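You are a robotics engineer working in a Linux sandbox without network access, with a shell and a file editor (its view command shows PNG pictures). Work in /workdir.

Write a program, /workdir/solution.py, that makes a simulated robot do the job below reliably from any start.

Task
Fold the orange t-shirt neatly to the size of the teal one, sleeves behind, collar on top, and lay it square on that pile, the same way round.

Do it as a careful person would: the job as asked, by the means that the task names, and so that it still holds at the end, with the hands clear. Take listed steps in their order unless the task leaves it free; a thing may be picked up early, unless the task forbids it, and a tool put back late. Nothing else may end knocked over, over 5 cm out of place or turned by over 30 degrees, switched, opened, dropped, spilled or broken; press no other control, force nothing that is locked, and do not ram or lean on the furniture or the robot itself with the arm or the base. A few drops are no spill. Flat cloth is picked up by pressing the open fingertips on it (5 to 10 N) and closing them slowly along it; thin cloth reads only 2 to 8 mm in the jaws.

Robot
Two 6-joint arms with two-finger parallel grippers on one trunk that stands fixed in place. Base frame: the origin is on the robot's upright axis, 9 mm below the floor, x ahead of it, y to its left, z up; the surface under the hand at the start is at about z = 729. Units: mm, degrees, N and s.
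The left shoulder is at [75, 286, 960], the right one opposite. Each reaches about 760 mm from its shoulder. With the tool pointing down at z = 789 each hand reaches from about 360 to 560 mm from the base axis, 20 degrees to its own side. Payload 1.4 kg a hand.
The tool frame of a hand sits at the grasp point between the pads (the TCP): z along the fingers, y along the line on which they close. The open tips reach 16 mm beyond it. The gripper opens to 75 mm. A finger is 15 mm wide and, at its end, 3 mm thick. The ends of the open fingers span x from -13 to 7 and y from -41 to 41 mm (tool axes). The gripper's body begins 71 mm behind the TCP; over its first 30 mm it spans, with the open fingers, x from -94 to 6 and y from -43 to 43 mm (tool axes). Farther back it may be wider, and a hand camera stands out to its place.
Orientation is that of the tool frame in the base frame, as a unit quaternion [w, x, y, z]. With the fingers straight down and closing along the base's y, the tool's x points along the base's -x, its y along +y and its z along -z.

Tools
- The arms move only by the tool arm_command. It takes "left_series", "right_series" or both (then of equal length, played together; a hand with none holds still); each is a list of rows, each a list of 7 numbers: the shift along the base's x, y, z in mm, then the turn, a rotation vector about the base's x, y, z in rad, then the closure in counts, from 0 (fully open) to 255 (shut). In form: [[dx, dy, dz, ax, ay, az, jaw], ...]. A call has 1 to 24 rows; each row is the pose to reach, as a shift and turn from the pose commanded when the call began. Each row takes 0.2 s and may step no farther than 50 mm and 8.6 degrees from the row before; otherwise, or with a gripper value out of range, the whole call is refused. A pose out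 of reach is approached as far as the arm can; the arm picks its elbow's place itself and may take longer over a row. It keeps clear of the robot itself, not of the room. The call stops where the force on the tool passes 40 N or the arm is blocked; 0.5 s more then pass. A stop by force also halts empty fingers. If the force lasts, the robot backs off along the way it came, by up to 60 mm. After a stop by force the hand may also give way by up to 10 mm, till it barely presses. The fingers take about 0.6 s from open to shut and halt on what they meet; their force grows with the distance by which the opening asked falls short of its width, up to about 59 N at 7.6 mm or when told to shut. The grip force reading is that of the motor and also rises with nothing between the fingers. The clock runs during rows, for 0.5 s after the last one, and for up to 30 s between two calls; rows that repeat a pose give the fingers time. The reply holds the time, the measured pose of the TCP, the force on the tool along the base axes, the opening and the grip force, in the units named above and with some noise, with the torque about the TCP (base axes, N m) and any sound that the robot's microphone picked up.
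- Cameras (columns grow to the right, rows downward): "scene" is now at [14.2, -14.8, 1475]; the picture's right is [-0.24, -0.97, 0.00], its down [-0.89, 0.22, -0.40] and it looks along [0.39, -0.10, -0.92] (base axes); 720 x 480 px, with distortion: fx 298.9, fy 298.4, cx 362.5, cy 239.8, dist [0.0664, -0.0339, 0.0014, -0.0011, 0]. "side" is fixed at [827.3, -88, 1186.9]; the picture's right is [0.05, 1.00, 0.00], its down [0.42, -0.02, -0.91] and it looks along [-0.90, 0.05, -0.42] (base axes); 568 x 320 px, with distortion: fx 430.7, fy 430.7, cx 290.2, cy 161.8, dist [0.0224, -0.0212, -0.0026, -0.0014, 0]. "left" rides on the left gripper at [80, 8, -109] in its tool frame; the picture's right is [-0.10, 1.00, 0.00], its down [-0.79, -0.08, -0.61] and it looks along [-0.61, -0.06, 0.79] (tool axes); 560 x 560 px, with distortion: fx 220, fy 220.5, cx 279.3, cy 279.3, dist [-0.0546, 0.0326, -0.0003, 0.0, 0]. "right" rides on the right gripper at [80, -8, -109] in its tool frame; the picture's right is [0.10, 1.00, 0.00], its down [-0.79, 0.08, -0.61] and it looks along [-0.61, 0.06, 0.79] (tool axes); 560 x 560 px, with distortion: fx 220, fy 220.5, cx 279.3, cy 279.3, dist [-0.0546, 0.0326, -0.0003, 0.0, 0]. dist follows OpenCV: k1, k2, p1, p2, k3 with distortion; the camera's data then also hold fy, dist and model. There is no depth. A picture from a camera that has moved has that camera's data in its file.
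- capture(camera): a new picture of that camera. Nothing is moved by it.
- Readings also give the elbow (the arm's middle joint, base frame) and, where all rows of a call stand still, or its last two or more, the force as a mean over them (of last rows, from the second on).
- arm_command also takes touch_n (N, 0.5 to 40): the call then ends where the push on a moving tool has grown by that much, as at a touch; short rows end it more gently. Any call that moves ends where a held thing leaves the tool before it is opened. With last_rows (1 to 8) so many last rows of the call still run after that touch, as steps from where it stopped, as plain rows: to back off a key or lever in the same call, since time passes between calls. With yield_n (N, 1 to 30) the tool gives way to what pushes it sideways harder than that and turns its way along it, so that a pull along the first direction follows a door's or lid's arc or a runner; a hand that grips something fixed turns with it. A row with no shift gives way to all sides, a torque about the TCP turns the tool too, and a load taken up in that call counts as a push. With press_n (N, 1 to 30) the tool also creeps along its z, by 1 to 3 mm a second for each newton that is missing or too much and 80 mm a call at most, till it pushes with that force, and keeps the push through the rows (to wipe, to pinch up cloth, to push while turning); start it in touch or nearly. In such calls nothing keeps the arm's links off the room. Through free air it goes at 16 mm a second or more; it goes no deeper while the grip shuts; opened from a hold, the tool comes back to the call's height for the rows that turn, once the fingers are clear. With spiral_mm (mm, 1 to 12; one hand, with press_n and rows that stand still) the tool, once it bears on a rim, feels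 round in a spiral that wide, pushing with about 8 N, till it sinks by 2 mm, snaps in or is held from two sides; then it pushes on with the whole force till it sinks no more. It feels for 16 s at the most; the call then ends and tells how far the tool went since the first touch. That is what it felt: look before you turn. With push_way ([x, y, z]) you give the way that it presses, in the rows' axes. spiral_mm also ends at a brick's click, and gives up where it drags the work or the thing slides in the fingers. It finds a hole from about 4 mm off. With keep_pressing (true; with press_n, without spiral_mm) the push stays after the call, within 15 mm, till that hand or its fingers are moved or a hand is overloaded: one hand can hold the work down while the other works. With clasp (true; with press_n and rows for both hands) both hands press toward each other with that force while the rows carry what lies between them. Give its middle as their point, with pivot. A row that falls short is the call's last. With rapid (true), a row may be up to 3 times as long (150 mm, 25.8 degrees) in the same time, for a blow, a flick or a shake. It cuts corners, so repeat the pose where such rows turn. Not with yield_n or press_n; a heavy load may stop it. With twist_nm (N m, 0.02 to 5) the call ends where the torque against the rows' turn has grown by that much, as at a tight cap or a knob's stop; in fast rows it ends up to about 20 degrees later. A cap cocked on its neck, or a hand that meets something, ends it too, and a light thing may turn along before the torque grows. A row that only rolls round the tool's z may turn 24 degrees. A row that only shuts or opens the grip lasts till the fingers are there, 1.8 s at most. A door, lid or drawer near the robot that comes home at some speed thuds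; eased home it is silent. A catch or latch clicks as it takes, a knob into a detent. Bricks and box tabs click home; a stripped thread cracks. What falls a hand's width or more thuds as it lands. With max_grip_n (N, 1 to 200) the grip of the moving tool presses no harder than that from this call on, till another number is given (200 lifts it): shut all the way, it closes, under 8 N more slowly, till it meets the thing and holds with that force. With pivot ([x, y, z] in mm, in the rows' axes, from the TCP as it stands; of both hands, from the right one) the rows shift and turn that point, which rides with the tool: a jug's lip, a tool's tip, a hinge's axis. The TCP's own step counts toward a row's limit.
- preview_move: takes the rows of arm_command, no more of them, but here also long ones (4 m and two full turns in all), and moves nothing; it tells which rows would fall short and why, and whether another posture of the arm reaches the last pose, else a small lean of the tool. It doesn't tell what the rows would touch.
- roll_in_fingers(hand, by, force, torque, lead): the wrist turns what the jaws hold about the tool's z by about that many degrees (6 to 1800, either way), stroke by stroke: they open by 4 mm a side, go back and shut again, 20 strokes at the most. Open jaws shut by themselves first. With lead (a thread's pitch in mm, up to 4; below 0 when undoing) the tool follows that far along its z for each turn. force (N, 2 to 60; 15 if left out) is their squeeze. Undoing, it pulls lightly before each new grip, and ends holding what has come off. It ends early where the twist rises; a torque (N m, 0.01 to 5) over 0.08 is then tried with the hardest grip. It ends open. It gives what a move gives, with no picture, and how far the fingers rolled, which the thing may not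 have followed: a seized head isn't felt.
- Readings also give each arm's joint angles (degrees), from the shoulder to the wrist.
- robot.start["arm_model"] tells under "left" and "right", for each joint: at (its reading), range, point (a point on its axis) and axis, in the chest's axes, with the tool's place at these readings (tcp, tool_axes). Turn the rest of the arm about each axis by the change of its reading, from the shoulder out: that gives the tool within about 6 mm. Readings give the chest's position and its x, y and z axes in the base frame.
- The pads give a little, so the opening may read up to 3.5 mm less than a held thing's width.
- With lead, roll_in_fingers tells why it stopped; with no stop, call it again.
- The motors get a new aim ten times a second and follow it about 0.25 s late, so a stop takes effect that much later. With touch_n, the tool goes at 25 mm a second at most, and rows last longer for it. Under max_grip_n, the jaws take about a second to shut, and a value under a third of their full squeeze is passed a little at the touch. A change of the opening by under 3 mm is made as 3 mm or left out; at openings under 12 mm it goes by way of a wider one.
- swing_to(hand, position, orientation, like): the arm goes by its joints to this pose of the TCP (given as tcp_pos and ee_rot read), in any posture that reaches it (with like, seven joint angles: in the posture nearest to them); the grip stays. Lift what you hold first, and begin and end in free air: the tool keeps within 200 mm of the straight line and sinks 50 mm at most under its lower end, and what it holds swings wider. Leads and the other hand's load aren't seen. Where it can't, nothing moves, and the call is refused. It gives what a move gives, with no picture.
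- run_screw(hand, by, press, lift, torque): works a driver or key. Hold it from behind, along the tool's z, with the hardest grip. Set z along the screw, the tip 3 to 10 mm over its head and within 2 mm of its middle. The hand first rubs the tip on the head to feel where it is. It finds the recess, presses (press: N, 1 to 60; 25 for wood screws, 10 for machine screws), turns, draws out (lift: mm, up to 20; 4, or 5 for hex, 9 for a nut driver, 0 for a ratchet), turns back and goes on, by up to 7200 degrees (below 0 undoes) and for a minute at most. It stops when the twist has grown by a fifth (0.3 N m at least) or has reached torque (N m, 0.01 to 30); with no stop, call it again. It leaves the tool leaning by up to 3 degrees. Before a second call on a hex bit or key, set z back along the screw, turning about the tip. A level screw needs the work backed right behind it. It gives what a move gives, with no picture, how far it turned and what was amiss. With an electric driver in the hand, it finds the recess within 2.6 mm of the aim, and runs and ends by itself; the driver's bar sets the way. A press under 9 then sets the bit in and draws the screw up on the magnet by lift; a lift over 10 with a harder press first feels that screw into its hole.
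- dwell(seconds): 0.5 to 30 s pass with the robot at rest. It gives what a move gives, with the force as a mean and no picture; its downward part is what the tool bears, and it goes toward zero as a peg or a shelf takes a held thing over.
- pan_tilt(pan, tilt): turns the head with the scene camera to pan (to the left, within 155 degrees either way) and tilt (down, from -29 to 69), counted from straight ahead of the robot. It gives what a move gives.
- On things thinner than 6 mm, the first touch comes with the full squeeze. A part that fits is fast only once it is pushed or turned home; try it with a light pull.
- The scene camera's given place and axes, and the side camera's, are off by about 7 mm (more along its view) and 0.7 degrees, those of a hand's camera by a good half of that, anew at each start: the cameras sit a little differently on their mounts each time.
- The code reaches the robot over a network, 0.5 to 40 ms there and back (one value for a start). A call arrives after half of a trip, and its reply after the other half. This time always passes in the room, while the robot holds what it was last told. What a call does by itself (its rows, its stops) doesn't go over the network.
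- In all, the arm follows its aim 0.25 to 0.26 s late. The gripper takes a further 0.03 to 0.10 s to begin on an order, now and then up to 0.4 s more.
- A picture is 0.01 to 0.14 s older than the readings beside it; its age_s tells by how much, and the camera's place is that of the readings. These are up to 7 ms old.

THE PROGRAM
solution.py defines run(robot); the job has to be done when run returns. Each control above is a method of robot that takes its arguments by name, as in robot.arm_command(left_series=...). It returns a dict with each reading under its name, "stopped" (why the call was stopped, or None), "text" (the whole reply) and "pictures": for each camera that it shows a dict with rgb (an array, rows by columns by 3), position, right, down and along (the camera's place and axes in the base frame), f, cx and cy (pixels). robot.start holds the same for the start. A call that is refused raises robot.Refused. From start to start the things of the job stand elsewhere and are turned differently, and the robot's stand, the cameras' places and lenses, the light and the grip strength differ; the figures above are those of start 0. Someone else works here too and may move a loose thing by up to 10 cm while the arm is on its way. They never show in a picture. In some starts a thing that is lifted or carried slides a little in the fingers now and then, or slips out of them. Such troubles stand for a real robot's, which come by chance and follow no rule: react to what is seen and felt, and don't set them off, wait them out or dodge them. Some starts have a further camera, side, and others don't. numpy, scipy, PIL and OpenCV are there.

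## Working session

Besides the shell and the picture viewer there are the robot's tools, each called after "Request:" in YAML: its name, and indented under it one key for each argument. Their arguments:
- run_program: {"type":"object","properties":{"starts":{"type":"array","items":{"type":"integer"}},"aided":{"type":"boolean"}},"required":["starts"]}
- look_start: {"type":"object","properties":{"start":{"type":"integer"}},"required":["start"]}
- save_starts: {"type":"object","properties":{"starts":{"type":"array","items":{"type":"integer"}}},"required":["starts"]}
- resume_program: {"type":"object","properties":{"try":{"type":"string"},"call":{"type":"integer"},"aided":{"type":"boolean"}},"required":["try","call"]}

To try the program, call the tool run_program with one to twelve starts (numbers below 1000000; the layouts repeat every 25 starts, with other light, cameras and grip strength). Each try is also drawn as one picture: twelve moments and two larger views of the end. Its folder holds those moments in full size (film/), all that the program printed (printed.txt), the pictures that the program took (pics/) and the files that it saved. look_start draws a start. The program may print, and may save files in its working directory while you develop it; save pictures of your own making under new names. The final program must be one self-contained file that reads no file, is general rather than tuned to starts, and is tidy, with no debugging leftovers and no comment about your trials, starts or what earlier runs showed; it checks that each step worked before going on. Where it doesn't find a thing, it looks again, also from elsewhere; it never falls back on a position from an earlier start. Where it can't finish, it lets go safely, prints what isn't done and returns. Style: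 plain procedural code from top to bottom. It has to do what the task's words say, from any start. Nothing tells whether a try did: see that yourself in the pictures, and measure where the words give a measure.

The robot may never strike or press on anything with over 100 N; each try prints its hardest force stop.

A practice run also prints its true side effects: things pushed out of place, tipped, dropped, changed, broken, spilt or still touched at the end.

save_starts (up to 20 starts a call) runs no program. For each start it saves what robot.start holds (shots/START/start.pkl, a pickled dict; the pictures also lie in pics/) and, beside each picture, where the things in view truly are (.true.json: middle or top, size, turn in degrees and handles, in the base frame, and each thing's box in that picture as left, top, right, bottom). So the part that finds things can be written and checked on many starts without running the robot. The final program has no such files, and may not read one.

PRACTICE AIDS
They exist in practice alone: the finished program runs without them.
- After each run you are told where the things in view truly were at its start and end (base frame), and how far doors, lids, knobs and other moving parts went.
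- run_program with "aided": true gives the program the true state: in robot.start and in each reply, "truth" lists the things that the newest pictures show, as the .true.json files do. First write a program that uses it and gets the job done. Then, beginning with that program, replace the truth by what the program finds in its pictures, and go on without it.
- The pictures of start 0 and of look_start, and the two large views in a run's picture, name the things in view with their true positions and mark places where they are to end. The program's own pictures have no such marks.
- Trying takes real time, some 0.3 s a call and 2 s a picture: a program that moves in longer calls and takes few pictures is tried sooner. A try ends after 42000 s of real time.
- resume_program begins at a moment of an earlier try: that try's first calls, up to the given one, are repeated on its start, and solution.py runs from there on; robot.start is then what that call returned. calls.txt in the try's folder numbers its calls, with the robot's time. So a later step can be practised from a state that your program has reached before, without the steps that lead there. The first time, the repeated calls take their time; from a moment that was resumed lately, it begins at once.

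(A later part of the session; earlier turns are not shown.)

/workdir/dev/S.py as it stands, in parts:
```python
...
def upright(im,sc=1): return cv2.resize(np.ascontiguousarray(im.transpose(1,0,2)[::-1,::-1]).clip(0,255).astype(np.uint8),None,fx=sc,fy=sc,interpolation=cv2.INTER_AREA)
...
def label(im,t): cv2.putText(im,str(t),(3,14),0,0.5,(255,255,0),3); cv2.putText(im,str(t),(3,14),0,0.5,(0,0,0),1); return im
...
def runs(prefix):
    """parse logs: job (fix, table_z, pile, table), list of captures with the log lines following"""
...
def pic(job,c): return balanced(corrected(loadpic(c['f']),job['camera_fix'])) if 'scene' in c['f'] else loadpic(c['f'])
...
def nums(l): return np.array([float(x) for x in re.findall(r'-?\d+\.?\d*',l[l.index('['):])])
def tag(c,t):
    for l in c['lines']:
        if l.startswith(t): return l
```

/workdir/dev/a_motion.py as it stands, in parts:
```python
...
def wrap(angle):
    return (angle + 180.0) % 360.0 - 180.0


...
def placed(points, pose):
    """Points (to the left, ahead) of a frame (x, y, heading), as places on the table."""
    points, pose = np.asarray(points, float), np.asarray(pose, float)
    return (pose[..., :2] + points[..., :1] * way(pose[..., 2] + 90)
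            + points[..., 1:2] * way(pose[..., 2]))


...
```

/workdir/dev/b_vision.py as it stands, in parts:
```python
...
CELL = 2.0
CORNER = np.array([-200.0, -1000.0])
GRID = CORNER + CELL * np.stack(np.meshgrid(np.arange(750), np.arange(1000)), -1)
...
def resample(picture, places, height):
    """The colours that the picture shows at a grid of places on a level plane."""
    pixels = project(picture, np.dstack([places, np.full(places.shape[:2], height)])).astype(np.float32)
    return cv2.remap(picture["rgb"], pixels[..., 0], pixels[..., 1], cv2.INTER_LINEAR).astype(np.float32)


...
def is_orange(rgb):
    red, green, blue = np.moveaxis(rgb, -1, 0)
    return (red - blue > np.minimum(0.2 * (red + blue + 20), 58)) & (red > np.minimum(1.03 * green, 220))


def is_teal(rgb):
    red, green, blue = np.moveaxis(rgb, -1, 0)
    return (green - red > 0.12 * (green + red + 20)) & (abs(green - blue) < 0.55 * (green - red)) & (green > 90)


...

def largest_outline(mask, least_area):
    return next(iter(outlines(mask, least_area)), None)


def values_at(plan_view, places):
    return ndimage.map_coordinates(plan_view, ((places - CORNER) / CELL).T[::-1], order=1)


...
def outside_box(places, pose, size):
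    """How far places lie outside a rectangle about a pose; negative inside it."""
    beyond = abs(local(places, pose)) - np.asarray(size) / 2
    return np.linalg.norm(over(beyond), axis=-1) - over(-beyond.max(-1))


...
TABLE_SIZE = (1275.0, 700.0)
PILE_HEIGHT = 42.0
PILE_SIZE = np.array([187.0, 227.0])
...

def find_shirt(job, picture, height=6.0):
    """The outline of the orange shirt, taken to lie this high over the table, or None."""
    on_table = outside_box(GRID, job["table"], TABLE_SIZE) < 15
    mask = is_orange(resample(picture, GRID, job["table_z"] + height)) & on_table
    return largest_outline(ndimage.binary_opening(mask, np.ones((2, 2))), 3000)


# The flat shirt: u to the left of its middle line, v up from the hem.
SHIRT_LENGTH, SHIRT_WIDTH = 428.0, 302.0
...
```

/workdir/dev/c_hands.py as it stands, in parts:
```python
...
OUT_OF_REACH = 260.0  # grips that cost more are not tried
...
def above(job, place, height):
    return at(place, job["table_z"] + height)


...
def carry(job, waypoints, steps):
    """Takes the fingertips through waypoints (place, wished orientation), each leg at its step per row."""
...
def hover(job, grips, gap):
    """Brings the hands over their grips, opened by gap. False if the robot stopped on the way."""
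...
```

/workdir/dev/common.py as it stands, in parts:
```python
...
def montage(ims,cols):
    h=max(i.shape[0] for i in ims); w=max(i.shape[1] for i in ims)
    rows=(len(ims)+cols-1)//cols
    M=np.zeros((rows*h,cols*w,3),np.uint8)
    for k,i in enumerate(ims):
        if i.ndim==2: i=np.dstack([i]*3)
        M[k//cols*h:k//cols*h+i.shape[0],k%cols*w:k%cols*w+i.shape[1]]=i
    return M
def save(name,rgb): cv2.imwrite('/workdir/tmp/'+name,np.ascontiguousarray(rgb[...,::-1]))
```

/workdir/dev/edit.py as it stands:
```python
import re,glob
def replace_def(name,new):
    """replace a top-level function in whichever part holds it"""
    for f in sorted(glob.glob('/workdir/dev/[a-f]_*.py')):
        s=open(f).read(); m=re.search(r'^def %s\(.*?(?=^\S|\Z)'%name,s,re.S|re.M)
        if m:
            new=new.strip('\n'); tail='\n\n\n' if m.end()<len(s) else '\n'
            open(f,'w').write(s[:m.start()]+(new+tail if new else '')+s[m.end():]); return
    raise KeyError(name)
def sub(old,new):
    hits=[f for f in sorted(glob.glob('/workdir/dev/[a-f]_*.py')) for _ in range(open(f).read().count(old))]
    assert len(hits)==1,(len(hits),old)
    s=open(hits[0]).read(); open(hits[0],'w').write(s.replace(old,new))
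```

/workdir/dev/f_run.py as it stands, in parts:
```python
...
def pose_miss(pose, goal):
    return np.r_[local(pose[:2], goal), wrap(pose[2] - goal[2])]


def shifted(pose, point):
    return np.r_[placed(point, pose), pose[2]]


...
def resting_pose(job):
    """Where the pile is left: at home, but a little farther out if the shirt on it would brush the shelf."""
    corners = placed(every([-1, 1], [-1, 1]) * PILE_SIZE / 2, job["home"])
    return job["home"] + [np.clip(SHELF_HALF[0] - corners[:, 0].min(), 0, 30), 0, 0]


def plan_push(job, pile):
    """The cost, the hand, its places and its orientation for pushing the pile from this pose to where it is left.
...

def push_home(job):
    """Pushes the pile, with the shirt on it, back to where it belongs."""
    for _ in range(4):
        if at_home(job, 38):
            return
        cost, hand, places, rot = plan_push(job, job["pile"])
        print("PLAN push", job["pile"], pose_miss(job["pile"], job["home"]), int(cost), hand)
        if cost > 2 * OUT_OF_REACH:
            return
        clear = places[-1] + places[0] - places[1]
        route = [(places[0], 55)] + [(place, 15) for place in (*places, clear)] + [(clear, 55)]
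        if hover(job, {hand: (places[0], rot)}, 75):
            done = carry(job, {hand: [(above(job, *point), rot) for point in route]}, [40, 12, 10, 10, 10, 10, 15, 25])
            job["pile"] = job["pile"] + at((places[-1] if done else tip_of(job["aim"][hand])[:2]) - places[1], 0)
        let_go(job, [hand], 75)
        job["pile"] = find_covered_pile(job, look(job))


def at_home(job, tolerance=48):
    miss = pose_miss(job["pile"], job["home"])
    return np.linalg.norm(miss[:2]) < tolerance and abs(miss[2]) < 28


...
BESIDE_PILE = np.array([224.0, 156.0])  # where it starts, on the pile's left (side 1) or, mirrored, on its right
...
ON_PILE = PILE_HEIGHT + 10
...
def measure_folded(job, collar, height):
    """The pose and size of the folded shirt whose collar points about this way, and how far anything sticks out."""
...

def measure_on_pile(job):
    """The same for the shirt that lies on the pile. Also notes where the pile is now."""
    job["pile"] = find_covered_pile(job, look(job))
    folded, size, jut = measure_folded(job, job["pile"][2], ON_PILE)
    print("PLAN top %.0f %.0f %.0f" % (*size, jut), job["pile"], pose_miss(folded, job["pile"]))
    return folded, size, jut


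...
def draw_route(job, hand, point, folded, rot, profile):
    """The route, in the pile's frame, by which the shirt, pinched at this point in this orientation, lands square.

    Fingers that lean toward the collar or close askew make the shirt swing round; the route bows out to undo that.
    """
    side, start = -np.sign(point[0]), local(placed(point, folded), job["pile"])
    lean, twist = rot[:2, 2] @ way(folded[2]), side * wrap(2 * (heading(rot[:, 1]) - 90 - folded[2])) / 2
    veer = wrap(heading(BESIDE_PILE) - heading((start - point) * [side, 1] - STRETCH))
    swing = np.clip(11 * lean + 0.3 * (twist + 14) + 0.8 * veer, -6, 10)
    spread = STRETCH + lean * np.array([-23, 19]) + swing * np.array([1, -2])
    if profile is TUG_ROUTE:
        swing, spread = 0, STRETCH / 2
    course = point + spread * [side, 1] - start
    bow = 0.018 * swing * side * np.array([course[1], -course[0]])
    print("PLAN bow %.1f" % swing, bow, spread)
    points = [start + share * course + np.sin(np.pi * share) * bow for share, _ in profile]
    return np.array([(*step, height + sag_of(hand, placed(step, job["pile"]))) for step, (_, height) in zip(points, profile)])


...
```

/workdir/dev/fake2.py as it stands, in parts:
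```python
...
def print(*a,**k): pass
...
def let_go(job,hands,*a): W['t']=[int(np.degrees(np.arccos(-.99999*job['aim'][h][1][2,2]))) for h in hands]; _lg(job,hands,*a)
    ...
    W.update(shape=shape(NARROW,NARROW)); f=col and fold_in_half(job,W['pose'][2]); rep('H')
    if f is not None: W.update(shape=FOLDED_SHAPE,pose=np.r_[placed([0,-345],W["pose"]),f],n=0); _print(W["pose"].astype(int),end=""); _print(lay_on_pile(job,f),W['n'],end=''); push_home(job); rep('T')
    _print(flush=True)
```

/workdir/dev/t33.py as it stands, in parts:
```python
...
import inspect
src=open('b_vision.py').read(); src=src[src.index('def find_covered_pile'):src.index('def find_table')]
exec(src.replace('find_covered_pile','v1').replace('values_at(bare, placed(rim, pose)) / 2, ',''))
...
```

```bash
cd /workdir/dev && cat > t38.py <<'EOF'
exec(open('S.py').read())
def teal_out(job, picture):
    teal = ndimage.binary_opening(is_teal(resample(picture, GRID, job["table_z"] + PILE_HEIGHT - 8)), iterations=2)
    beyond = outside_box(GRID[teal], job["pile"], PILE_SIZE)
    return beyond[beyond < 120].max(initial=-9)
for r in sys.argv[1].split(','):
  for j in runs(r):
    tops=[c for c in j['caps'] if tag(c,'PLAN top')]
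    if not tops: continue
    pk=[c for c in j['caps'] if tag(c,'PLAN packet') and c['call']<tops[0]['call']][-1]; l=tag(pk,'PLAN packet'); v=nums(l); a=v[2]-v[5]
    pile=np.r_[placed(-v[3:5]-(BESIDE_PILE if r>'075' else np.array([228,150]))*[v[6],1],np.r_[v[:2],a]),wrap(a)]
    L=open(j['dir']+'/log.txt').read(); out=[]; off=None
    pushes=[c['call'] for c in j['caps'] if tag(c,'PLAN push')]
    mv=re.findall(r'PILE MOVED folded teal.*',L)
    for c in tops:
        P=pic(j,c); see_shirt=lambda job,h:(find_shirt(job,P,h),P); f,size,jut=measure_folded(j,pile[2],ON_PILE)
        if pushes and c['call']>pushes[0]:
            pile=shifted(f,off[:2])+[0,0,off[2]]; v=nums(mv[-1]); out+=['PUSH',pose_miss(pile,np.r_[v[3:5],v[7]+90]).round().astype(int),size.round().astype(int),int(jut),'t%d'%teal_out(dict(j,pile=pile),P)]
        else:
            off=pose_miss(pile,f); out=[pose_miss(f,pile).round().astype(int),size.round().astype(int),int(jut),'t%d'%teal_out(dict(j,pile=pile),P)]
    print(j['n'],*out)
EOF
python3 t38.py 076,077,078
```

```text
454 [ 3 -1  7] [197 222] 5 t-9
455 [-6  5  0] [192 225] 3 t-2
457 [0 8 0] [207 226] 3 t-9
464 [-4  9 -4] [194 224] 3 t0
465 [19 -5 -1] [199 219] 4 t-9
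466 [ 4 12  3] [189 224] 4 t1 PUSH [3 1 1] [189 225] 4 t2
468 [-4  6 -4] [182 227] 4 t3
470 [11 -3  8] [206 224] 3 t-9
471 [8 8 3] [188 221] 4 t1
472 [4 8 4] [195 216] 3 t0
476 [-14  -2  -6] [192 225] 3 t-3 PUSH [ 2 -3  0] [189 224] 5 t-3
477 [-3  1  2] [189 226] 4 t-9
481 [-4  3  3] [199 225] 4 t-9
483 [-9 -1 -8] [191 229] 2 t-4 PUSH [-5  7  7] [195 218] 1 t-3
484 [-5  2  0] [193 229] 3 t-9 PUSH [-1 -1 -1] [191 231] 5 t-9
487 [-7  5  7] [190 229] 2 t0
488 [-6 11 -1] [165 222] 4 t3 PUSH [2 8 1] [167 218] 3 t-2
491 [-8  2 -1] [193 231] 3 t-9 PUSH [3 1 0] [192 232] 5 t-1
492 [-2  1  4] [192 226] 4 t0 PUSH [0 0 1] [192 226] 4 t-9
495 [-7  4 -2] [205 223] 2 t-9 PUSH [ 2 -4  1] [203 223] 2 t1
499 [-6  6 -3] [192 228] 4 t0 PUSH [0 2 0] [191 226] 5 t-1
500 [-6  5 -2] [183 223] 4 t-4
503 [ 0 11 -7] [190 224] 10 t1
510 [2 2 0] [182 232] 5 t-9
511 [-2  9 -7] [185 227] 6 t-5
513 [-3  7  2] [177 223] 8 t-9 PUSH [ 4 10  2] [179 217] 1 t-9
521 [ 0 -5  3] [177 226] 9 t-9
524 [1 3 1] [181 224] 7 t-9 PUSH [ 0 -4  1] [182 225] 7 t-9
569 [9 5 6] [190 226] 7 t-1
594 [-3  9 11] [208 227] 3 t-1
619 [2 2 2] [184 235] 6 t-9
```

```bash
cd /workdir/dev && cat > /tmp/e1.py <<'EOF'
exec(open('/workdir/dev/edit.py').read())
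replace_def('find_covered_pile','''
def stray_teal(job, picture):
    """How far teal shows outside the place where the covered pile is taken to be."""
    teal = ndimage.binary_opening(is_teal(resample(picture, GRID, job["table_z"] + PILE_HEIGHT - 8)), iterations=2)
    beyond = outside_box(GRID[teal], job["pile"], PILE_SIZE)
    return beyond[beyond < 120].max(initial=0)
''')
replace_def('measure_on_pile','''
def measure_on_pile(job):
    folded, size, jut = measure_folded(job, job["pile"][2], ON_PILE)
    print("PLAN top %.0f %.0f %.0f" % (*size, jut), job["pile"], pose_miss(folded, job["pile"]))
    return folded, size, jut
''')
replace_def('push_home','''
def push_home(job):
    """Pushes the pile back to where it belongs. The shirt that covers it shows how far it has got."""
    if at_home(job, 36):
        return
    offset = pose_miss(job["pile"], measure_on_pile(job)[0])
    for _ in range(4):
        cost, hand, places, rot = plan_push(job, job["pile"])
        if at_home(job, 36) or cost > 2 * OUT_OF_REACH:
            return
        print("PLAN push", job["pile"], pose_miss(job["pile"], job["home"]), int(cost), hand)
        clear = places[-1] + places[0] - places[1]
        route = [(places[0], 55)] + [(place, 15) for place in (*places, clear)] + [(clear, 55)]
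        if hover(job, {hand: (places[0], rot)}, 75):
            carry(job, {hand: [(above(job, *point), rot) for point in route]}, [40, 12, 10, 10, 10, 10, 15, 25])
        let_go(job, [hand], 75)
        job["pile"] = shifted(measure_on_pile(job)[0], offset[:2]) + [0, 0, offset[2]]
''')
sub('corners[:, 0].min(), 0, 30), 0, 0]','corners[:, 0].min(), 0, 21), 0, 0]')
sub('swing = np.clip(11 * lean + 0.3 * (twist + 14) + 0.8 * veer, -6, 10)','swing = np.clip(11 * lean + 0.25 * max(twist + 16, -8) + 0.7 * veer, -1, 10)')
EOF
python3 /tmp/e1.py; grep -n "find_covered_pile" *.py; python3 sum.py 078 | grep -E "^(519|544|569|594)" | cut -c1-900
```

```text
fake2.py:29:see_pile=lambda job:(job['pile'],None); look=lambda j:0; find_covered_pile=lambda j,p:j['pile']
smoke.py:33:look=lambda j:0; find_covered_pile=lambda j,p:j['pile']; collar_mark=lambda *a:0.8; hanging_outline=lambda j,s:pickle.load(open('hang_outlines.pkl','rb'))[0][1]
t33.py:3:src=open('b_vision.py').read(); src=src[src.index('def find_covered_pile'):src.index('def find_table')]
t33.py:4:exec(src.replace('find_covered_pile','v1').replace('values_at(bare, placed(rim, pose)) / 2, ',''))
t33.py:17:    for f in (find_covered_pile,v1):
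t8.py:5:ims=[]; see_shirt=lambda job,h=0:(L[n].get('heap',np.array([[900,900.]])),None); see_pile=lambda job:(job['pile'],None); look=lambda j:0; find_covered_pile=lambda j,p:j['pile']
t9.py:12:            p=pic(j,c); t=time.time(); f=find_covered_pile(j,p); print(pre,j['n'],'moved',mv,'err',pose_miss(f,j['pile']+mv),'%.1fs'%(time.time()-t))
519 t402.7 make_room sl PM40:149 PM41:284 PM42:11 draw_nearer low1 260 low1 333 low1 489 low1 442 HEM 288 (14 w104 m0.27) S1@119 side miss miss miss sp 431 draw_nearer low1 473 low1 448 Not done: the pile is not back in its place. Not done: the t-shirt is not folded.
544 t469.6 make_room sl PM40:145 PM41:283 PM42:11 draw_nearer low1 287 low1 320 low1 481 low1 405 HEM 289 (28 w104 m0.32) S1@121 side side side S2@164 H4@176 sl sl sl PM200:202 PM201:284 PM202:13 sl make_room sl PM212:173 PM213:142 BAD:pile Not done: the pile is not back in its place. Not done: the t-shirt is not on the pile.
569 t570.7 make_room sl PM40:144 PM41:284 PM42:10 draw_nearer low1 297 low1 257 sp 337 low1 491 low2 326 HEM 293 (33 w74 m0.33) S1@137 side side side S2@180 H4@192 sl sl sl PM216:207 PM217:302 PM218:12 sl T@225 T@236 !reach241 UNNEAT push_home PM263:133 PM264:39 BAD:pile Not done: the t-shirt does not lie neatly on the pile.
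594 t450.0 make_room sl PM40:173 PM41:232 draw_nearer low1 426 HEM 292 (36 w86 m0.29) S1@77 side side side S2@120 H4@132 sl sl sl PM156:191 PM157:269 PM158:14 sl T@165 UNNEAT push_home PM192:134 PM193:4 BAD:pile Not done: the t-shirt does not lie neatly on the pile.
```

```bash
cd /workdir/dev && cat pl.py t30.py; python3 pl.py 078 S1 4 "[519,544]" 300
```

```text
"""pl.py RUN names cols [starts] [size]: plan views of the PLAN/CLOSE/end pictures with these names"""
from S import *
names=sys.argv[2].split(','); cols=int(sys.argv[3]); N=int(sys.argv[5]) if len(sys.argv)>5 else 1500//cols; ims=[]
for r in sys.argv[1].split(','):
  for j in runs(r):
    if len(sys.argv)>4 and sys.argv[4] and j['n'] not in eval(sys.argv[4]): continue
    for c in j['caps']:
        for l in c['lines']:
            w=l.split()
            if len(w)>2 and w[0] in('PLAN','CLOSE','STEP') and w[1] in names:
                v=nums(l); H=150 if w[0]!='PLAN' or w[1] in('packet','top') else 250; z=v[3] if w[0]=='CLOSE' else 56 if w[1] in('end','top') else 10
                im=plan(pic(j,c),v[:3],(H,H),2*H/N,j['table_z']+z)[:N,:N].copy(); q=lambda v:tuple((N/2+np.array(v)*N/2/H).astype(int).tolist())
                if H==150: cv2.rectangle(im,q((-92,-111)),q((92,111)),(0,0,255))
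                if w[1] in('collar','neck'): cv2.circle(im,q((0,-100)),2,(0,0,255))
                ims.append(label(im,'%d '%j['n']+l[len(w[0])+1:l.index('[')].replace('collar ','')))
save('m.png',montage(ims[:48],cols))
from S import *
ims=[]
for j in runs(sys.argv[1]):
    for c in j['steps']:
        im=plan(pic(j,c),[520,200,0],(380,330),3.4,j['table_z']+6).copy(); px=lambda P:np.round(np.stack([580-np.asarray(P)[...,1],850-np.asarray(P)[...,0]],-1)/3.4).astype(int)
        l=tag(c,'<< pinch') or ''
        for h,p in re.findall(r'([lr]) (\[[^\]]*\])',l): cv2.circle(im,px(nums(p)).tolist(),4,(0,0,255) if h=='l' else (0,160,0),-1)
        ims.append(label(im,'%d %s %s'%(c['call'],tag(c,'<< lower')[15:],(tag(c,'<< lift') or '')[13:])))
save('m.png',montage(ims,6))
```

View /workdir/tmp/m.png

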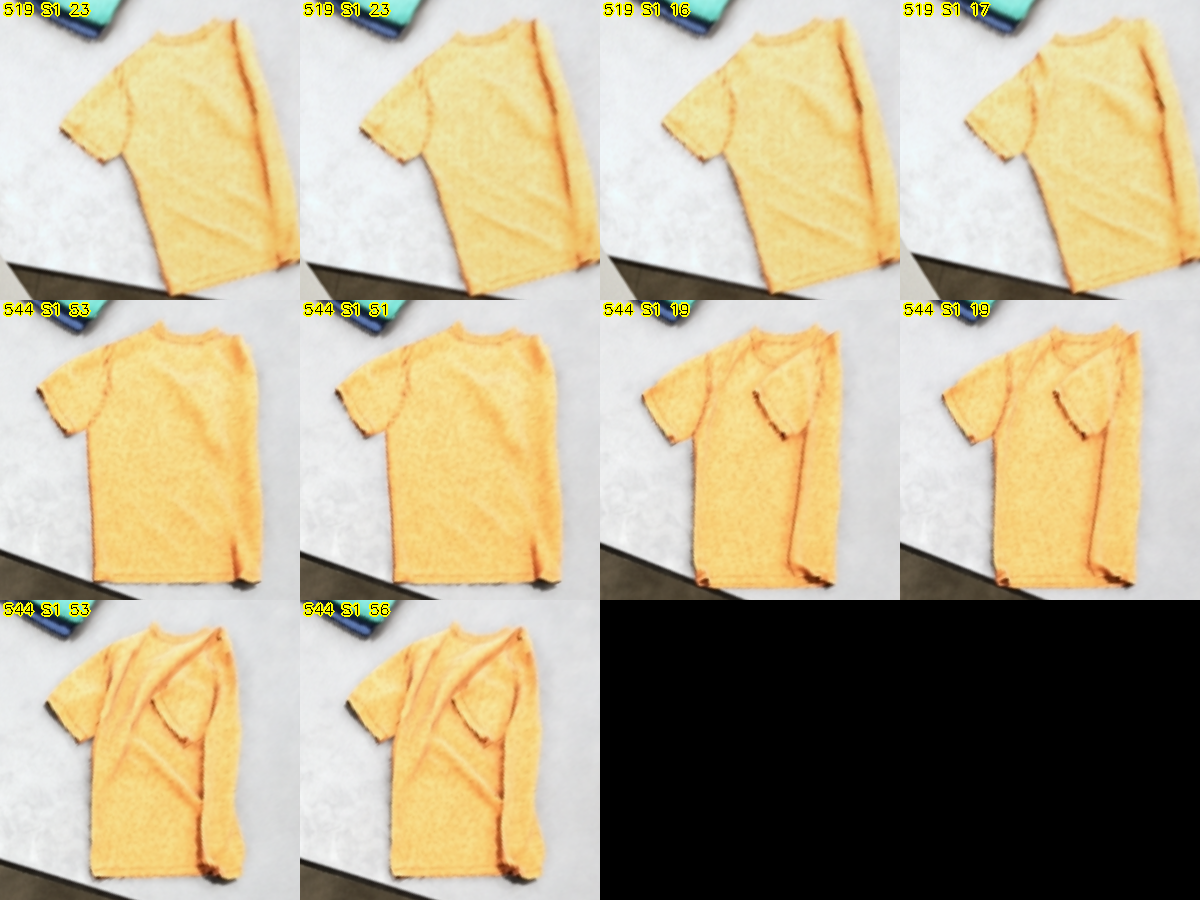

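```bash
cd /workdir/runs; grep -E "PLAN (S1|face|strip|packet)|<< pinch" 078_start544/log.txt | tail -22 | cut -c1-170; grep -E "PLAN (S1|face)" 078_start519/log.txt | cut -c1-170
```

```text
<< pinch r [341. 239.] yaw85 lean45 True
<< pinch l [665. 364.] yaw-15 lean30 True
<< pinch l [392. 390.] yaw40 lean0 r [368. 122.] yaw-50 lean0 True
<< pinch l [522.  34.] yaw15 lean15 True
PLAN S1 53 [552.09 221.64  65.34] [117.02 121.52 120.43 129.56] [ 150.77 -429.54]
PLAN face -1 0.40471745
PLAN S1 51 [553.98 221.96  64.9 ] [114.38 119.3  118.66 129.21] [ 150.64 -431.33]
<< pinch r [398.  67.] yaw-250 lean0 l [592. 396.] yaw-105 lean-5 True
PLAN S1 19 [561.83 204.25  67.  ] [94.88 94.95 91.34 85.47] [ 150.86 -435.7 ]
PLAN face 1 0.37458217
PLAN S1 19 [561.62 204.12  67.04] [95.12 95.15 92.28 85.5 ] [ 150.88 -435.43]
<< pinch r [409.  40.] yaw-250 lean0 l [590. 371.] yaw-110 lean-10 True
PLAN S1 53 [563.76 218.42  62.5 ] [85.77 88.5  92.99 99.6 ] [ 151.   -420.18]
PLAN face -1 0.40868813
PLAN S1 56 [563.07 218.3   62.65] [ 86.7   89.27  93.62 100.65] [ 151.   -419.51]
<< pinch l [465. 358.] yaw-110 lean-5 r [408.  77.] yaw60 lean10 True
PLAN strip 180 426 [614.24 186.24  63.56] [165.47 170.84 171.74 175.31 175.32 170.84 166.36 170.84 172.62]
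PLAN strip 181 428 [455.63 179.89 142.55] [164.38 169.62 169.62 174.48 174.86 177.56 174.01 172.42 173.17]
<< pinch l [348. 338.] yaw50 lean-25 r [273. 244.] yaw60 lean24 True
PLAN packet 194 220 13 [601.99  84.66 322.56] [-224.64 -128.51  -70.98] left 1
PLAN packet 188 218 16 [250.54 485.15 395.9 ] [ 301.54 -140.08   -5.89] left 1
PLAN packet 184 221 25 [558.46 355.91 402.61]
PLAN S1 23 [494.67 254.94  55.81] [117.4  141.19 157.83 202.65] [ 146.1 -458.2]
PLAN face -1 0.2632202
PLAN S1 23 [494.78 254.99  55.83] [117.39 141.16 157.77 202.54] [ 146.23 -458.27]
PLAN S1 16 [485.6  256.68  57.57] [127.95 151.07 166.36 205.65] [ 145.07 -452.04]
PLAN S1 17 [478.77 258.89  58.39] [133.06 156.39 170.8  209.86] [ 144.29 -448.45]
```

```bash
cd /workdir/dev && cat > t39.py <<'EOF'
exec(open('S.py').read())
ims=[]
for r in '064,070,075,076,077,078'.split(','):
  for j in runs(r):
    if not j['steps']: continue
    P=pic(j,j['steps'][0]); V=resample(P,GRID,j['table_z']+6); o=outside_box(GRID,j['table'],TABLE_SIZE); m=ndimage.binary_opening(is_orange(V),np.ones((2,2)))
    sh=V[m&(o<-30)]; band=m&(abs(o)<15)
    if band.sum()>30:
        print(j['n'],band.sum(),'floor',np.median(V[band],0).round(),np.percentile(V[band][:,0],90).round(),'shirt',np.median(sh,0).round(),np.percentile(sh[:,0],[1,5]).round())
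        im=V.copy(); im[band]=(255,0,255); ims.append(label(upright(im[100:650,50:950],0.33),j['n']))
save('m.png',montage(ims[:20],5))
EOF
python3 t39.py
```

```text
379 897 floor [239. 210. 172.] 254.0 shirt [254. 225. 131.] [ 63. 124.]
394 50 floor [69. 58. 42.] 74.0 shirt [244. 176. 100.] [41. 81.]
406 34 floor [121. 102.  76.] 127.0 shirt [238. 172.  96.] [42. 79.]
413 46 floor [17. 13.  7.] 26.0 shirt [240. 164.  91.] [40. 72.]
420 62 floor [41. 35. 24.] 68.0 shirt [218. 138.  78.] [51. 84.]
492 132 floor [17. 12.  7.] 35.0 shirt [237. 172.  97.] [29. 75.]
494 166 floor [31. 24. 15.] 48.0 shirt [204. 134.  76.] [33. 64.]
511 37 floor [13. 10.  4.] 25.0 shirt [215. 132.  70.] [33. 52.]
513 33 floor [17. 13.  7.] 30.0 shirt [242. 171.  93.] [44. 74.]
519 1243 floor [74. 63. 45.] 96.0 shirt [238. 188. 110.] [25. 64.]
521 567 floor [30. 24. 15.] 73.0 shirt [219. 136.  74.] [23. 53.]
569 456 floor [48. 41. 28.] 67.0 shirt [228. 150.  82.] [31. 69.]
```

View /workdir/tmp/m.png

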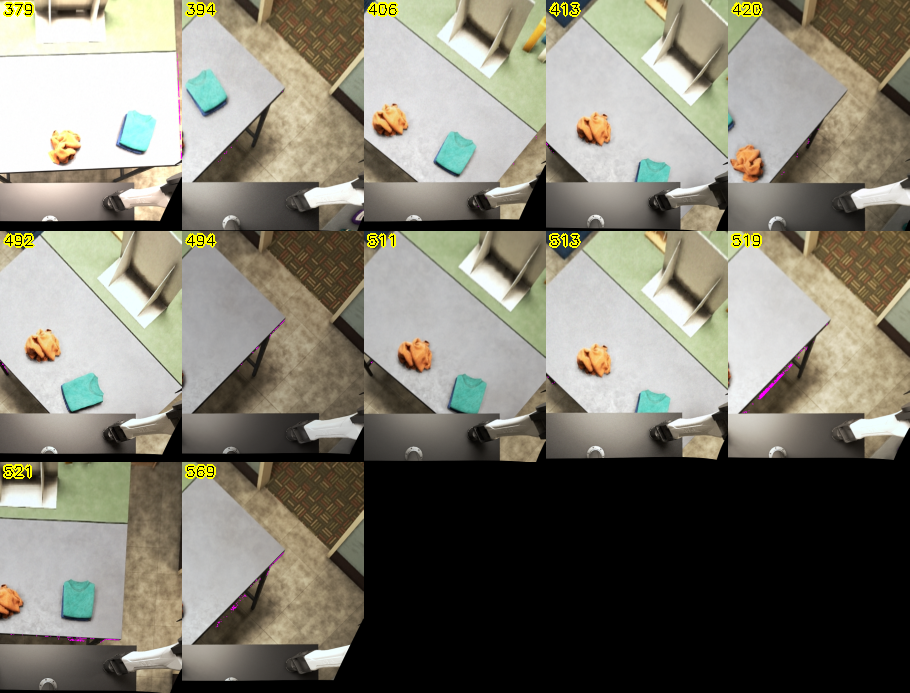

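```bash
cd /workdir/dev && cat > /tmp/e2.py <<'EOF'
exec(open('/workdir/dev/edit.py').read())
replace_def('find_shirt','''
def find_shirt(job, picture, height=6.0):
    """The outline of the orange shirt, taken to lie this high over the table, or None."""
    view, overhang = resample(picture, GRID, job["table_z"] + height), outside_box(GRID, job["table"], TABLE_SIZE)
    unlike_floor = view[..., 0] - view[..., 2] > 78
    mask = is_orange(view) & (overhang < np.where(unlike_floor, 15, -20))
    return largest_outline(ndimage.binary_opening(mask, np.ones((2, 2))), 3000)
''')
replace_def('outlines','')
replace_def('largest_outline','''
def largest_outline(mask, least_area):
    """The outline of the largest patch in a plan view, or None if that is too small."""
    contours = cv2.findContours(mask.astype(np.uint8), cv2.RETR_EXTERNAL, cv2.CHAIN_APPROX_NONE)[0]
    contours = [contour for contour in contours if cv2.contourArea(contour) * CELL ** 2 > least_area]
    return CORNER + CELL * max(contours, key=cv2.contourArea)[:, 0] if contours else None
''')
EOF
python3 /tmp/e2.py; grep -n "outlines(" [a-f]_*.py; cat > t40.py <<'EOF'
exec(open('S.py').read())
R=[]
for r in '070,075,076,077,078'.split(','):
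  for j in runs(r):
    L=open(j['dir']+'/log.txt').read().split('\n'); cur=None; n=0
    for l in L:
        if l.startswith('>> fold_first'): n=0
        if l.startswith('>> lay_side'): n+=1
        if l.startswith('PLAN S1'): s1=l
        if l.startswith('>> fold_second'): cur=[int(s1.split()[2]),j['n'],n,nums(s1)[3:7].round().astype(int),'','','']; R.append(cur)
        if cur:
            if l.startswith('PLAN strip'): cur[4]='s'+'x'.join(l.split()[2:4])
            if l.startswith('PLAN packet'): cur[5]='p'+'x'.join(l.split()[2:5])
            if l.startswith('PLAN top'): cur[6]='t'+'x'.join(l.split()[2:5])
for c in sorted(R,key=lambda c:c[0]): print(*c)
EOF
python3 t40.py
```

```text
9 455 2 [104 100  96  82] s184x454 p183x224x3 t192x225x4
13 434 4 [116 102  96  86] s192x449 p194x229x7 t205x227x3
15 492 2 [106  99  86  67] s183x436 p189x219x9 t192x226x5
16 411 2 [100  99  96  91] s189x433 p193x219x7 t207x220x2
17 401 2 [ 95  98 101  91] s175x442 p173x220x10 t177x220x7
17 491 2 [93 93 94 81] s190x444 p188x221x7 t192x232x5
18 427 2 [95 91 91 88] s184x424 p194x217x5 t188x227x4
18 434 4 [101  96  89  76] s194x447 p204x222x4 t210x223x5
18 442 2 [103  91  85  68] s182x447 p190x220x6 t191x224x3
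18 484 2 [109 102  97  84] s187x456 p190x220x7 t191x231x6
19 499 2 [98 96 94 80] s180x428  
20 406 2 [99 96 98 90] s179x437 p189x215x5 t192x224x5
20 435 2 [95 91 85 69] s180x438 p184x229x10 t189x231x5
20 499 3 [94 89 84 81] s183x444 p196x222x5 t191x226x6
21 465 2 [106 103  96  78] s185x439 p180x227x7 t200x220x4
21 476 2 [97 98 98 91] s182x443 p190x218x7 t189x224x5
22 445 2 [104 105 106  98] s188x444 p193x222x7 t204x221x9
22 477 2 [103 103  99  86] s181x435 p182x221x8 t189x226x4
24 429 2 [ 96 101 105 109] s195x423 p189x217x8 t190x223x7
25 403 2 [94 91 89 82] s168x447 p178x223x6 t196x223x5
25 449 2 [96 93 88 66] s181x441 p182x218x8 t186x221x3
25 487 2 [97 98 98 85] s179x451 p187x225x7 t190x229x3
26 437 2 [100  97  95  81] s181x447 p186x226x12 t190x225x12
26 457 2 [95 96 97 80] s184x447 p193x220x4 t207x226x4
27 412 2 [92 94 96 85] s192x442 p190x229x15 t190x229x5
27 441 3 [ 99 103 103  95] s182x444 p180x228x10 t198x227x11
27 524 2 [97 95 92 86] s181x438 p180x226x13 t182x225x8
27 594 3 [ 99 102 101 104] s184x435 p194x229x12 t208x227x4
28 408 2 [96 94 92 79] s174x450 p174x235x5 t186x218x6
28 468 2 [94 91 86 73] s179x445 p182x233x15 t182x227x4
28 500 2 [98 93 85 68] s175x446 p180x220x3 t183x223x4
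29 423 2 [89 88 86 75] s177x442 p178x233x7 t189x228x7
29 470 2 [102 106 107  99] s198x439 p197x220x6 t206x223x4
29 569 3 [92 94 98 90] s186x437 p185x222x15 t190x226x7
30 464 2 [96 91 87 69] s180x437 p184x221x4 t194x224x4
30 466 2 [ 99 102 100  88] s183x441 p181x219x4 t189x225x5
31 400 2 [99 96 93 77] s173x442 p175x218x10 t184x224x7
31 421 2 [91 88 86 78] s185x446 p189x206x9 t200x226x6
31 446 2 [98 95 91 83] s182x446 p181x230x3 t185x234x9
31 472 2 [89 83 74 48] s176x430 p180x211x4 t195x216x4
31 483 2 [91 85 84 75] s181x437 p176x232x7 t195x218x2
31 495 2 [96 96 95 86] s188x445 p198x219x5 t203x223x2
33 511 2 [101 103 108 106] s189x442 p191x231x3 t185x227x6
34 420 2 [85 84 73 50] s187x435 p201x222x3 
34 454 2 [ 94 104 105 111] s199x434 p196x216x3 t197x221x6
34 455 2 [90 91 91 95] s211x429  
34 510 2 [99 95 95 83] s185x433 p184x227x6 t182x231x5
34 513 2 [92 88 82 70] s178x445 p177x225x3 t179x216x2
35 619 2 [89 88 89 74] s178x448 p189x231x14 t184x235x7
36 441 2 [101 104 105  96] s191x449 p194x225x5 t210x225x4
36 468 2 [91 93 90 84] s183x445  
38 471 2 [86 85 81 60] s182x432 p183x219x4 t188x221x5
39 445 2 [93 94 91 79] s192x446 p192x222x5 t205x227x4
41 413 2 [89 87 82 71] s185x441 p177x219x6 t172x218x3
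41 481 3 [ 91  94  98 111] s189x438 p195x220x6 t199x225x5
43 521 2 [92 95 96 87] s174x447 p177x225x18 t177x226x9
44 429 3 [96 94 91 92] s180x430 p178x223x3 t190x221x5
44 503 4 [92 88 90 83] s170x440 p185x224x3 t190x224x11
49 438 2 [89 83 82 47] s178x449 p187x232x3 t183x218x8
49 488 2 [84 77 66 47] s168x436 p164x218x4 t167x218x3
53 544 3 [ 86  88  93 100] s181x428 p184x221x25 
```

```bash
cd /workdir/runs; grep -l -E "Traceback|not on the pile \(" 0[4-7]*/log.txt | while read f; do echo $f $(tail -1 $f | cut -c1-160); done; grep -c swing 07[5-8]*/log.txt | grep -v ":0"; cd ../dev; cat smoke.py fake2.py | cut -c1-260
```

```text
045_start101/log.txt NameError: name 'snap' is not defined
045_start109/log.txt NameError: name 'snap' is not defined
045_start113/log.txt NameError: name 'snap' is not defined
045_start114/log.txt NameError: name 'snap' is not defined
045_start116/log.txt NameError: name 'snap' is not defined
045_start122/log.txt NameError: name 'snap' is not defined
045_start124/log.txt NameError: name 'snap' is not defined
070_start420/log.txt Not done: the t-shirt is not on the pile (the orange t-shirt was not found).
075_start438/log.txt:2
075_start444/log.txt:4
075_start446/log.txt:2
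076_start459/log.txt:2
076_start468/log.txt:2
076_start471/log.txt:4
076_start472/log.txt:2
077_start483/log.txt:1
077_start487/log.txt:1
077_start491/log.txt:2
077_start492/log.txt:1
077_start499/log.txt:11
078_start521/log.txt:1
078_start569/log.txt:1
"""dry run of the folding steps on a kinematic robot with synthetic outlines"""
exec(open('S.py').read())
L=pickle.load(open('layouts.pkl','rb')); _print=print
def print(*a,**k): pass
class R:
    def __init__(r): r.p={h:(*pose_for(h,[SIDE[h]*62,0,100,70,0,0]),32) for h in HANDS}; r.reset()
    def reset(r): r.room=999; r.lim=99; r.dev=0
    def rep(r):
        d={'text':'','stopped':None}
        for h,(p,Rm,g) in r.p.items():
            x,y,z,w=Rotation.from_matrix(Rm).as_quat(); d.update({h+'_tcp_pos':p,h+'_ee_rot':[w,x,y,z],h+'_wrist_force':[0,0,8],h+'_grip_width':max(g,2)})
        return d
    def arm_command(r,rapid=False,**k):
        B={h:arm_balls(h,*r.p[h][:2]) for h in HANDS}
        for h in HANDS:
            if h+'_series' in k:
                rows=np.array(k[h+'_series']); p,Rm,g=r.p[h]; Rs=Rotation.from_rotvec(rows[:,3:6]).as_matrix()@Rm
                r.lim=min(r.lim,joint_room(h,p+rows[:,:3],Rs).min()); B[h]=arm_balls(h,p+rows[:,:3],Rs); r.p[h]=(p+rows[-1,:3],Rs[-1],75*(1-rows[-1,6]/255))
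        r.room=min(r.room,room_between(*B.values()).min()); return r.rep()
def dense(P): P=np.asarray(P,float); return np.vstack([np.linspace(a,b,int(np.linalg.norm(a-b)/2)+2)[:-1] for a,b in zip(P,np.roll(P,-1,0))])
top=[(0,-12),(29,-9),(47,0),(62,-15)]; FULL=top+[(140,-40),(252,-93),(198,-177),(150,-172),(151,-428)]; NARROW=top+[(90,-23),(84,-428)]
def shape(a,b): return np.vstack([a,np.array(b)[::-1]*[-1,1]])
W={}
see_shirt=lambda job,h=0:(dense(placed(W["shape"],W["pose"])),None); seq=lambda *a:0
_slide=slide
def slide(job,marks,poses): _slide(job,marks,poses); W['pose']=poses[-1]; W['n']+=1
_cg=choose_grips
def choose_grips(*a): r=_cg(*a); W['c'].append(int(r[0])); return r
_lg=let_go
def let_go(job,hands,*a): W['t']=[int(np.degrees(np.arccos(-.99999*job['aim'][h][1][2,2]))) for h in hands]; _lg(job,hands,*a)
def rep(n): _print('| %s c%s r%.0f j%.0f t%s'%(n,W['c'][:2],r.room,r.lim,W.get('t')),end=' '); r.reset(); W['c']=[]

look=lambda j:0; find_covered_pile=lambda j,p:j['pile']; collar_mark=lambda *a:0.8; hanging_outline=lambda j,s:pickle.load(open('hang_outlines.pkl','rb'))[0][1]
_lt=lift_taut
def lift_taut(*a): _lt(*a); return 290
r=R(); job=dict(L[0],robot=r,reply=r.rep(),aim=dict(r.p),adrift=set(),misses=0,keepers=[],down=None,plans=None,home=L[0]['pile']); W.update(c=[],n=0,shape=shape(FULL,FULL),pose=np.array([720,0,0.]))
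see_shirt=lambda job,h=0:(dense(placed(W["shape"],W["pose"])),{'position':np.array([14,0,1475.])})
o=see_shirt(job)[0]; g=corner_grips(job,o*.5+[200,0]); pinch(job,g); lay_open(job,g,lift_taut(job,g,480)); _print(shut_hands(job),job['down']); let_go(job,HANDS)
draw_nearer(job,o); h=shut_hands(job)[0]; W.update(shape=np.array([(30,0),(40,300),(0,420),(-40,300),(-30,0.)]),pose=np.r_[job['aim'][h][0][:2],job['down']]); _print(W['pose']); rep('trail'); take_by_hem(job); rep('low'); _print(shut_hands(job),job['keepers'])
W.update(shape=shape(FULL,FULL),pose=np.array([760,0,0.])); job['down']=180; hold=take_by_hem(job); _print({h:g[0] for h,g in hold[0].items()}); W['pose']=plan_lays(job)[0][HANDS,'left'][1]
_print(lay_collar(job,*hold)); set_down(job); take_off_pile(job); lies_neatly(job); _print('ok')
"""dry run of the folding steps on a kinematic robot with synthetic outlines"""
exec(open('S.py').read())
L=pickle.load(open('layouts.pkl','rb')); _print=print
def print(*a,**k): pass
class R:
    def __init__(r): r.p={h:(*pose_for(h,[SIDE[h]*62,0,100,70,0,0]),32) for h in HANDS}; r.reset()
    def reset(r): r.room=999; r.lim=99; r.dev=0
    def rep(r):
        d={'text':'','stopped':None}
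        for h,(p,Rm,g) in r.p.items():
            x,y,z,w=Rotation.from_matrix(Rm).as_quat(); d.update({h+'_tcp_pos':p,h+'_ee_rot':[w,x,y,z],h+'_wrist_force':[0,0,8],h+'_grip_width':max(g,7)})
        return d
    def arm_command(r,rapid=False,**k):
        B={h:arm_balls(h,*r.p[h][:2]) for h in HANDS}
        for h in HANDS:
            if h+'_series' in k:
                rows=np.array(k[h+'_series']); p,Rm,g=r.p[h]; Rs=Rotation.from_rotvec(rows[:,3:6]).as_matrix()@Rm
                jr=joint_room(h,p+rows[:,:3],Rs); r.lim=min(r.lim,jr.min()); B[h]=arm_balls(h,p+rows[:,:3],Rs); r.p[h]=(p+rows[-1,:3],Rs[-1],75*(1-rows[-1,6]/255))
        r.room=min(r.room,room_between(*B.values()).min()); return r.rep()
def dense(P): P=np.asarray(P,float); return np.vstack([np.linspace(a,b,int(np.linalg.norm(a-b)/2)+2)[:-1] for a,b in zip(P,np.roll(P,-1,0))])
top=[(0,-12),(29,-9),(47,0),(62,-15)]; FULL=top+[(140,-40),(252,-93),(198,-177),(150,-172),(151,-428)]; NARROW=top+[(90,-23),(84,-428)]
def shape(a,b): return np.vstack([a,np.array(b)[::-1]*[-1,1]])
W={}
see_shirt=lambda job,h=0:(dense(placed(W["shape"],W["pose"])),None); seq=lambda *a:0
_slide=slide
def slide(job,marks,poses,height=8,push=.3):
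    _slide(job,marks,poses,height,push); W['n']+=1 if push<1 else 10
    if push<1: W['pose']=poses[-1]
see_pile=lambda job:(job['pile'],None); look=lambda j:0; find_covered_pile=lambda j,p:j['pile']
_d=draw_onto_pile
def draw_onto_pile(job,*a): _d(job,*a); W['pose']=shifted(job['pile'],(15,15) if len(a[-1])>4 else (0,0)); return True
_cg=choose_grips
def choose_grips(*a): r=_cg(*a); W['c'].append(int(r[0])); return r
_lg=let_go
def let_go(job,hands,*a): W['t']=[int(np.degrees(np.arccos(-.99999*job['aim'][h][1][2,2]))) for h in hands]; _lg(job,hands,*a)
def rep(n): _print('| %s c%s r%.0f j%.0f'%(n,W['c'][:2],r.room,r.lim),end=' '); r.reset(); W['c']=[]
see_shirt=lambda job,h=0:(dense(placed(W["shape"],W["pose"])),{'position':np.array([14,0,1475.])}); collar_mark=lambda *a:.3
_ls=lay_side
def lay_side(job,grips,hands,side,b):
    _ls(job,grips,hands,side,b); rep('S1'+'ta'[hands!=HANDS]); W.update(shape=shape(*[FULL,NARROW][::side]),pose=np.r_[placed([-side*230,90],b),b[2]-side*95]); return True
for n in eval(sys.argv[1]):
    r=R(); job=dict(L[n],robot=r,reply=r.rep(),aim=dict(r.p),adrift=set(),misses=0,plans=None,home=L[n]['pile']); W.update(c=[],n=0)
    _,hands,keeper,a=cheapest((cost+choose_side_lay(job,hands,keeper,FRONT)[0]+150*(hands!=HANDS),hands,keeper,pose) for (hands,keeper),(cost,pose) in plan_lays(job)[0].items())
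    _print('%2d'%n,'ta'[hands!=HANDS],keeper[0],end=' ')
    grips=choose_grips(job,{h:(placed([s*145,-310],a),a[2]-s*45) for h,s in zip(hands,(1,-1))},.3)[1]; W['c']=[]
    for h in HANDS: r.p[h]=job['aim'][h]=stance_at(above(job,grips[h][0],220),grips[h][1],0)
    W.update(shape=shape(FULL,FULL),pose=np.r_[placed([0,-25],a),a[2]]); lay=fold_first_side(job,grips,hands,keeper,a,FRONT if hands==HANDS else BACK)
    col=lay and fold_second_side(job,*lay); rep('S2')
    W.update(shape=shape(NARROW,NARROW)); f=col and fold_in_half(job,W['pose'][2]); rep('H')
    if f is not None: W.update(shape=FOLDED_SHAPE,pose=np.r_[placed([0,-345],W["pose"]),f],n=0); _print(W["pose"].astype(int),end=""); _print(lay_on_pile(job,f),W['n'],end=''); push_home(job); rep('T')
    _print(flush=True)
```

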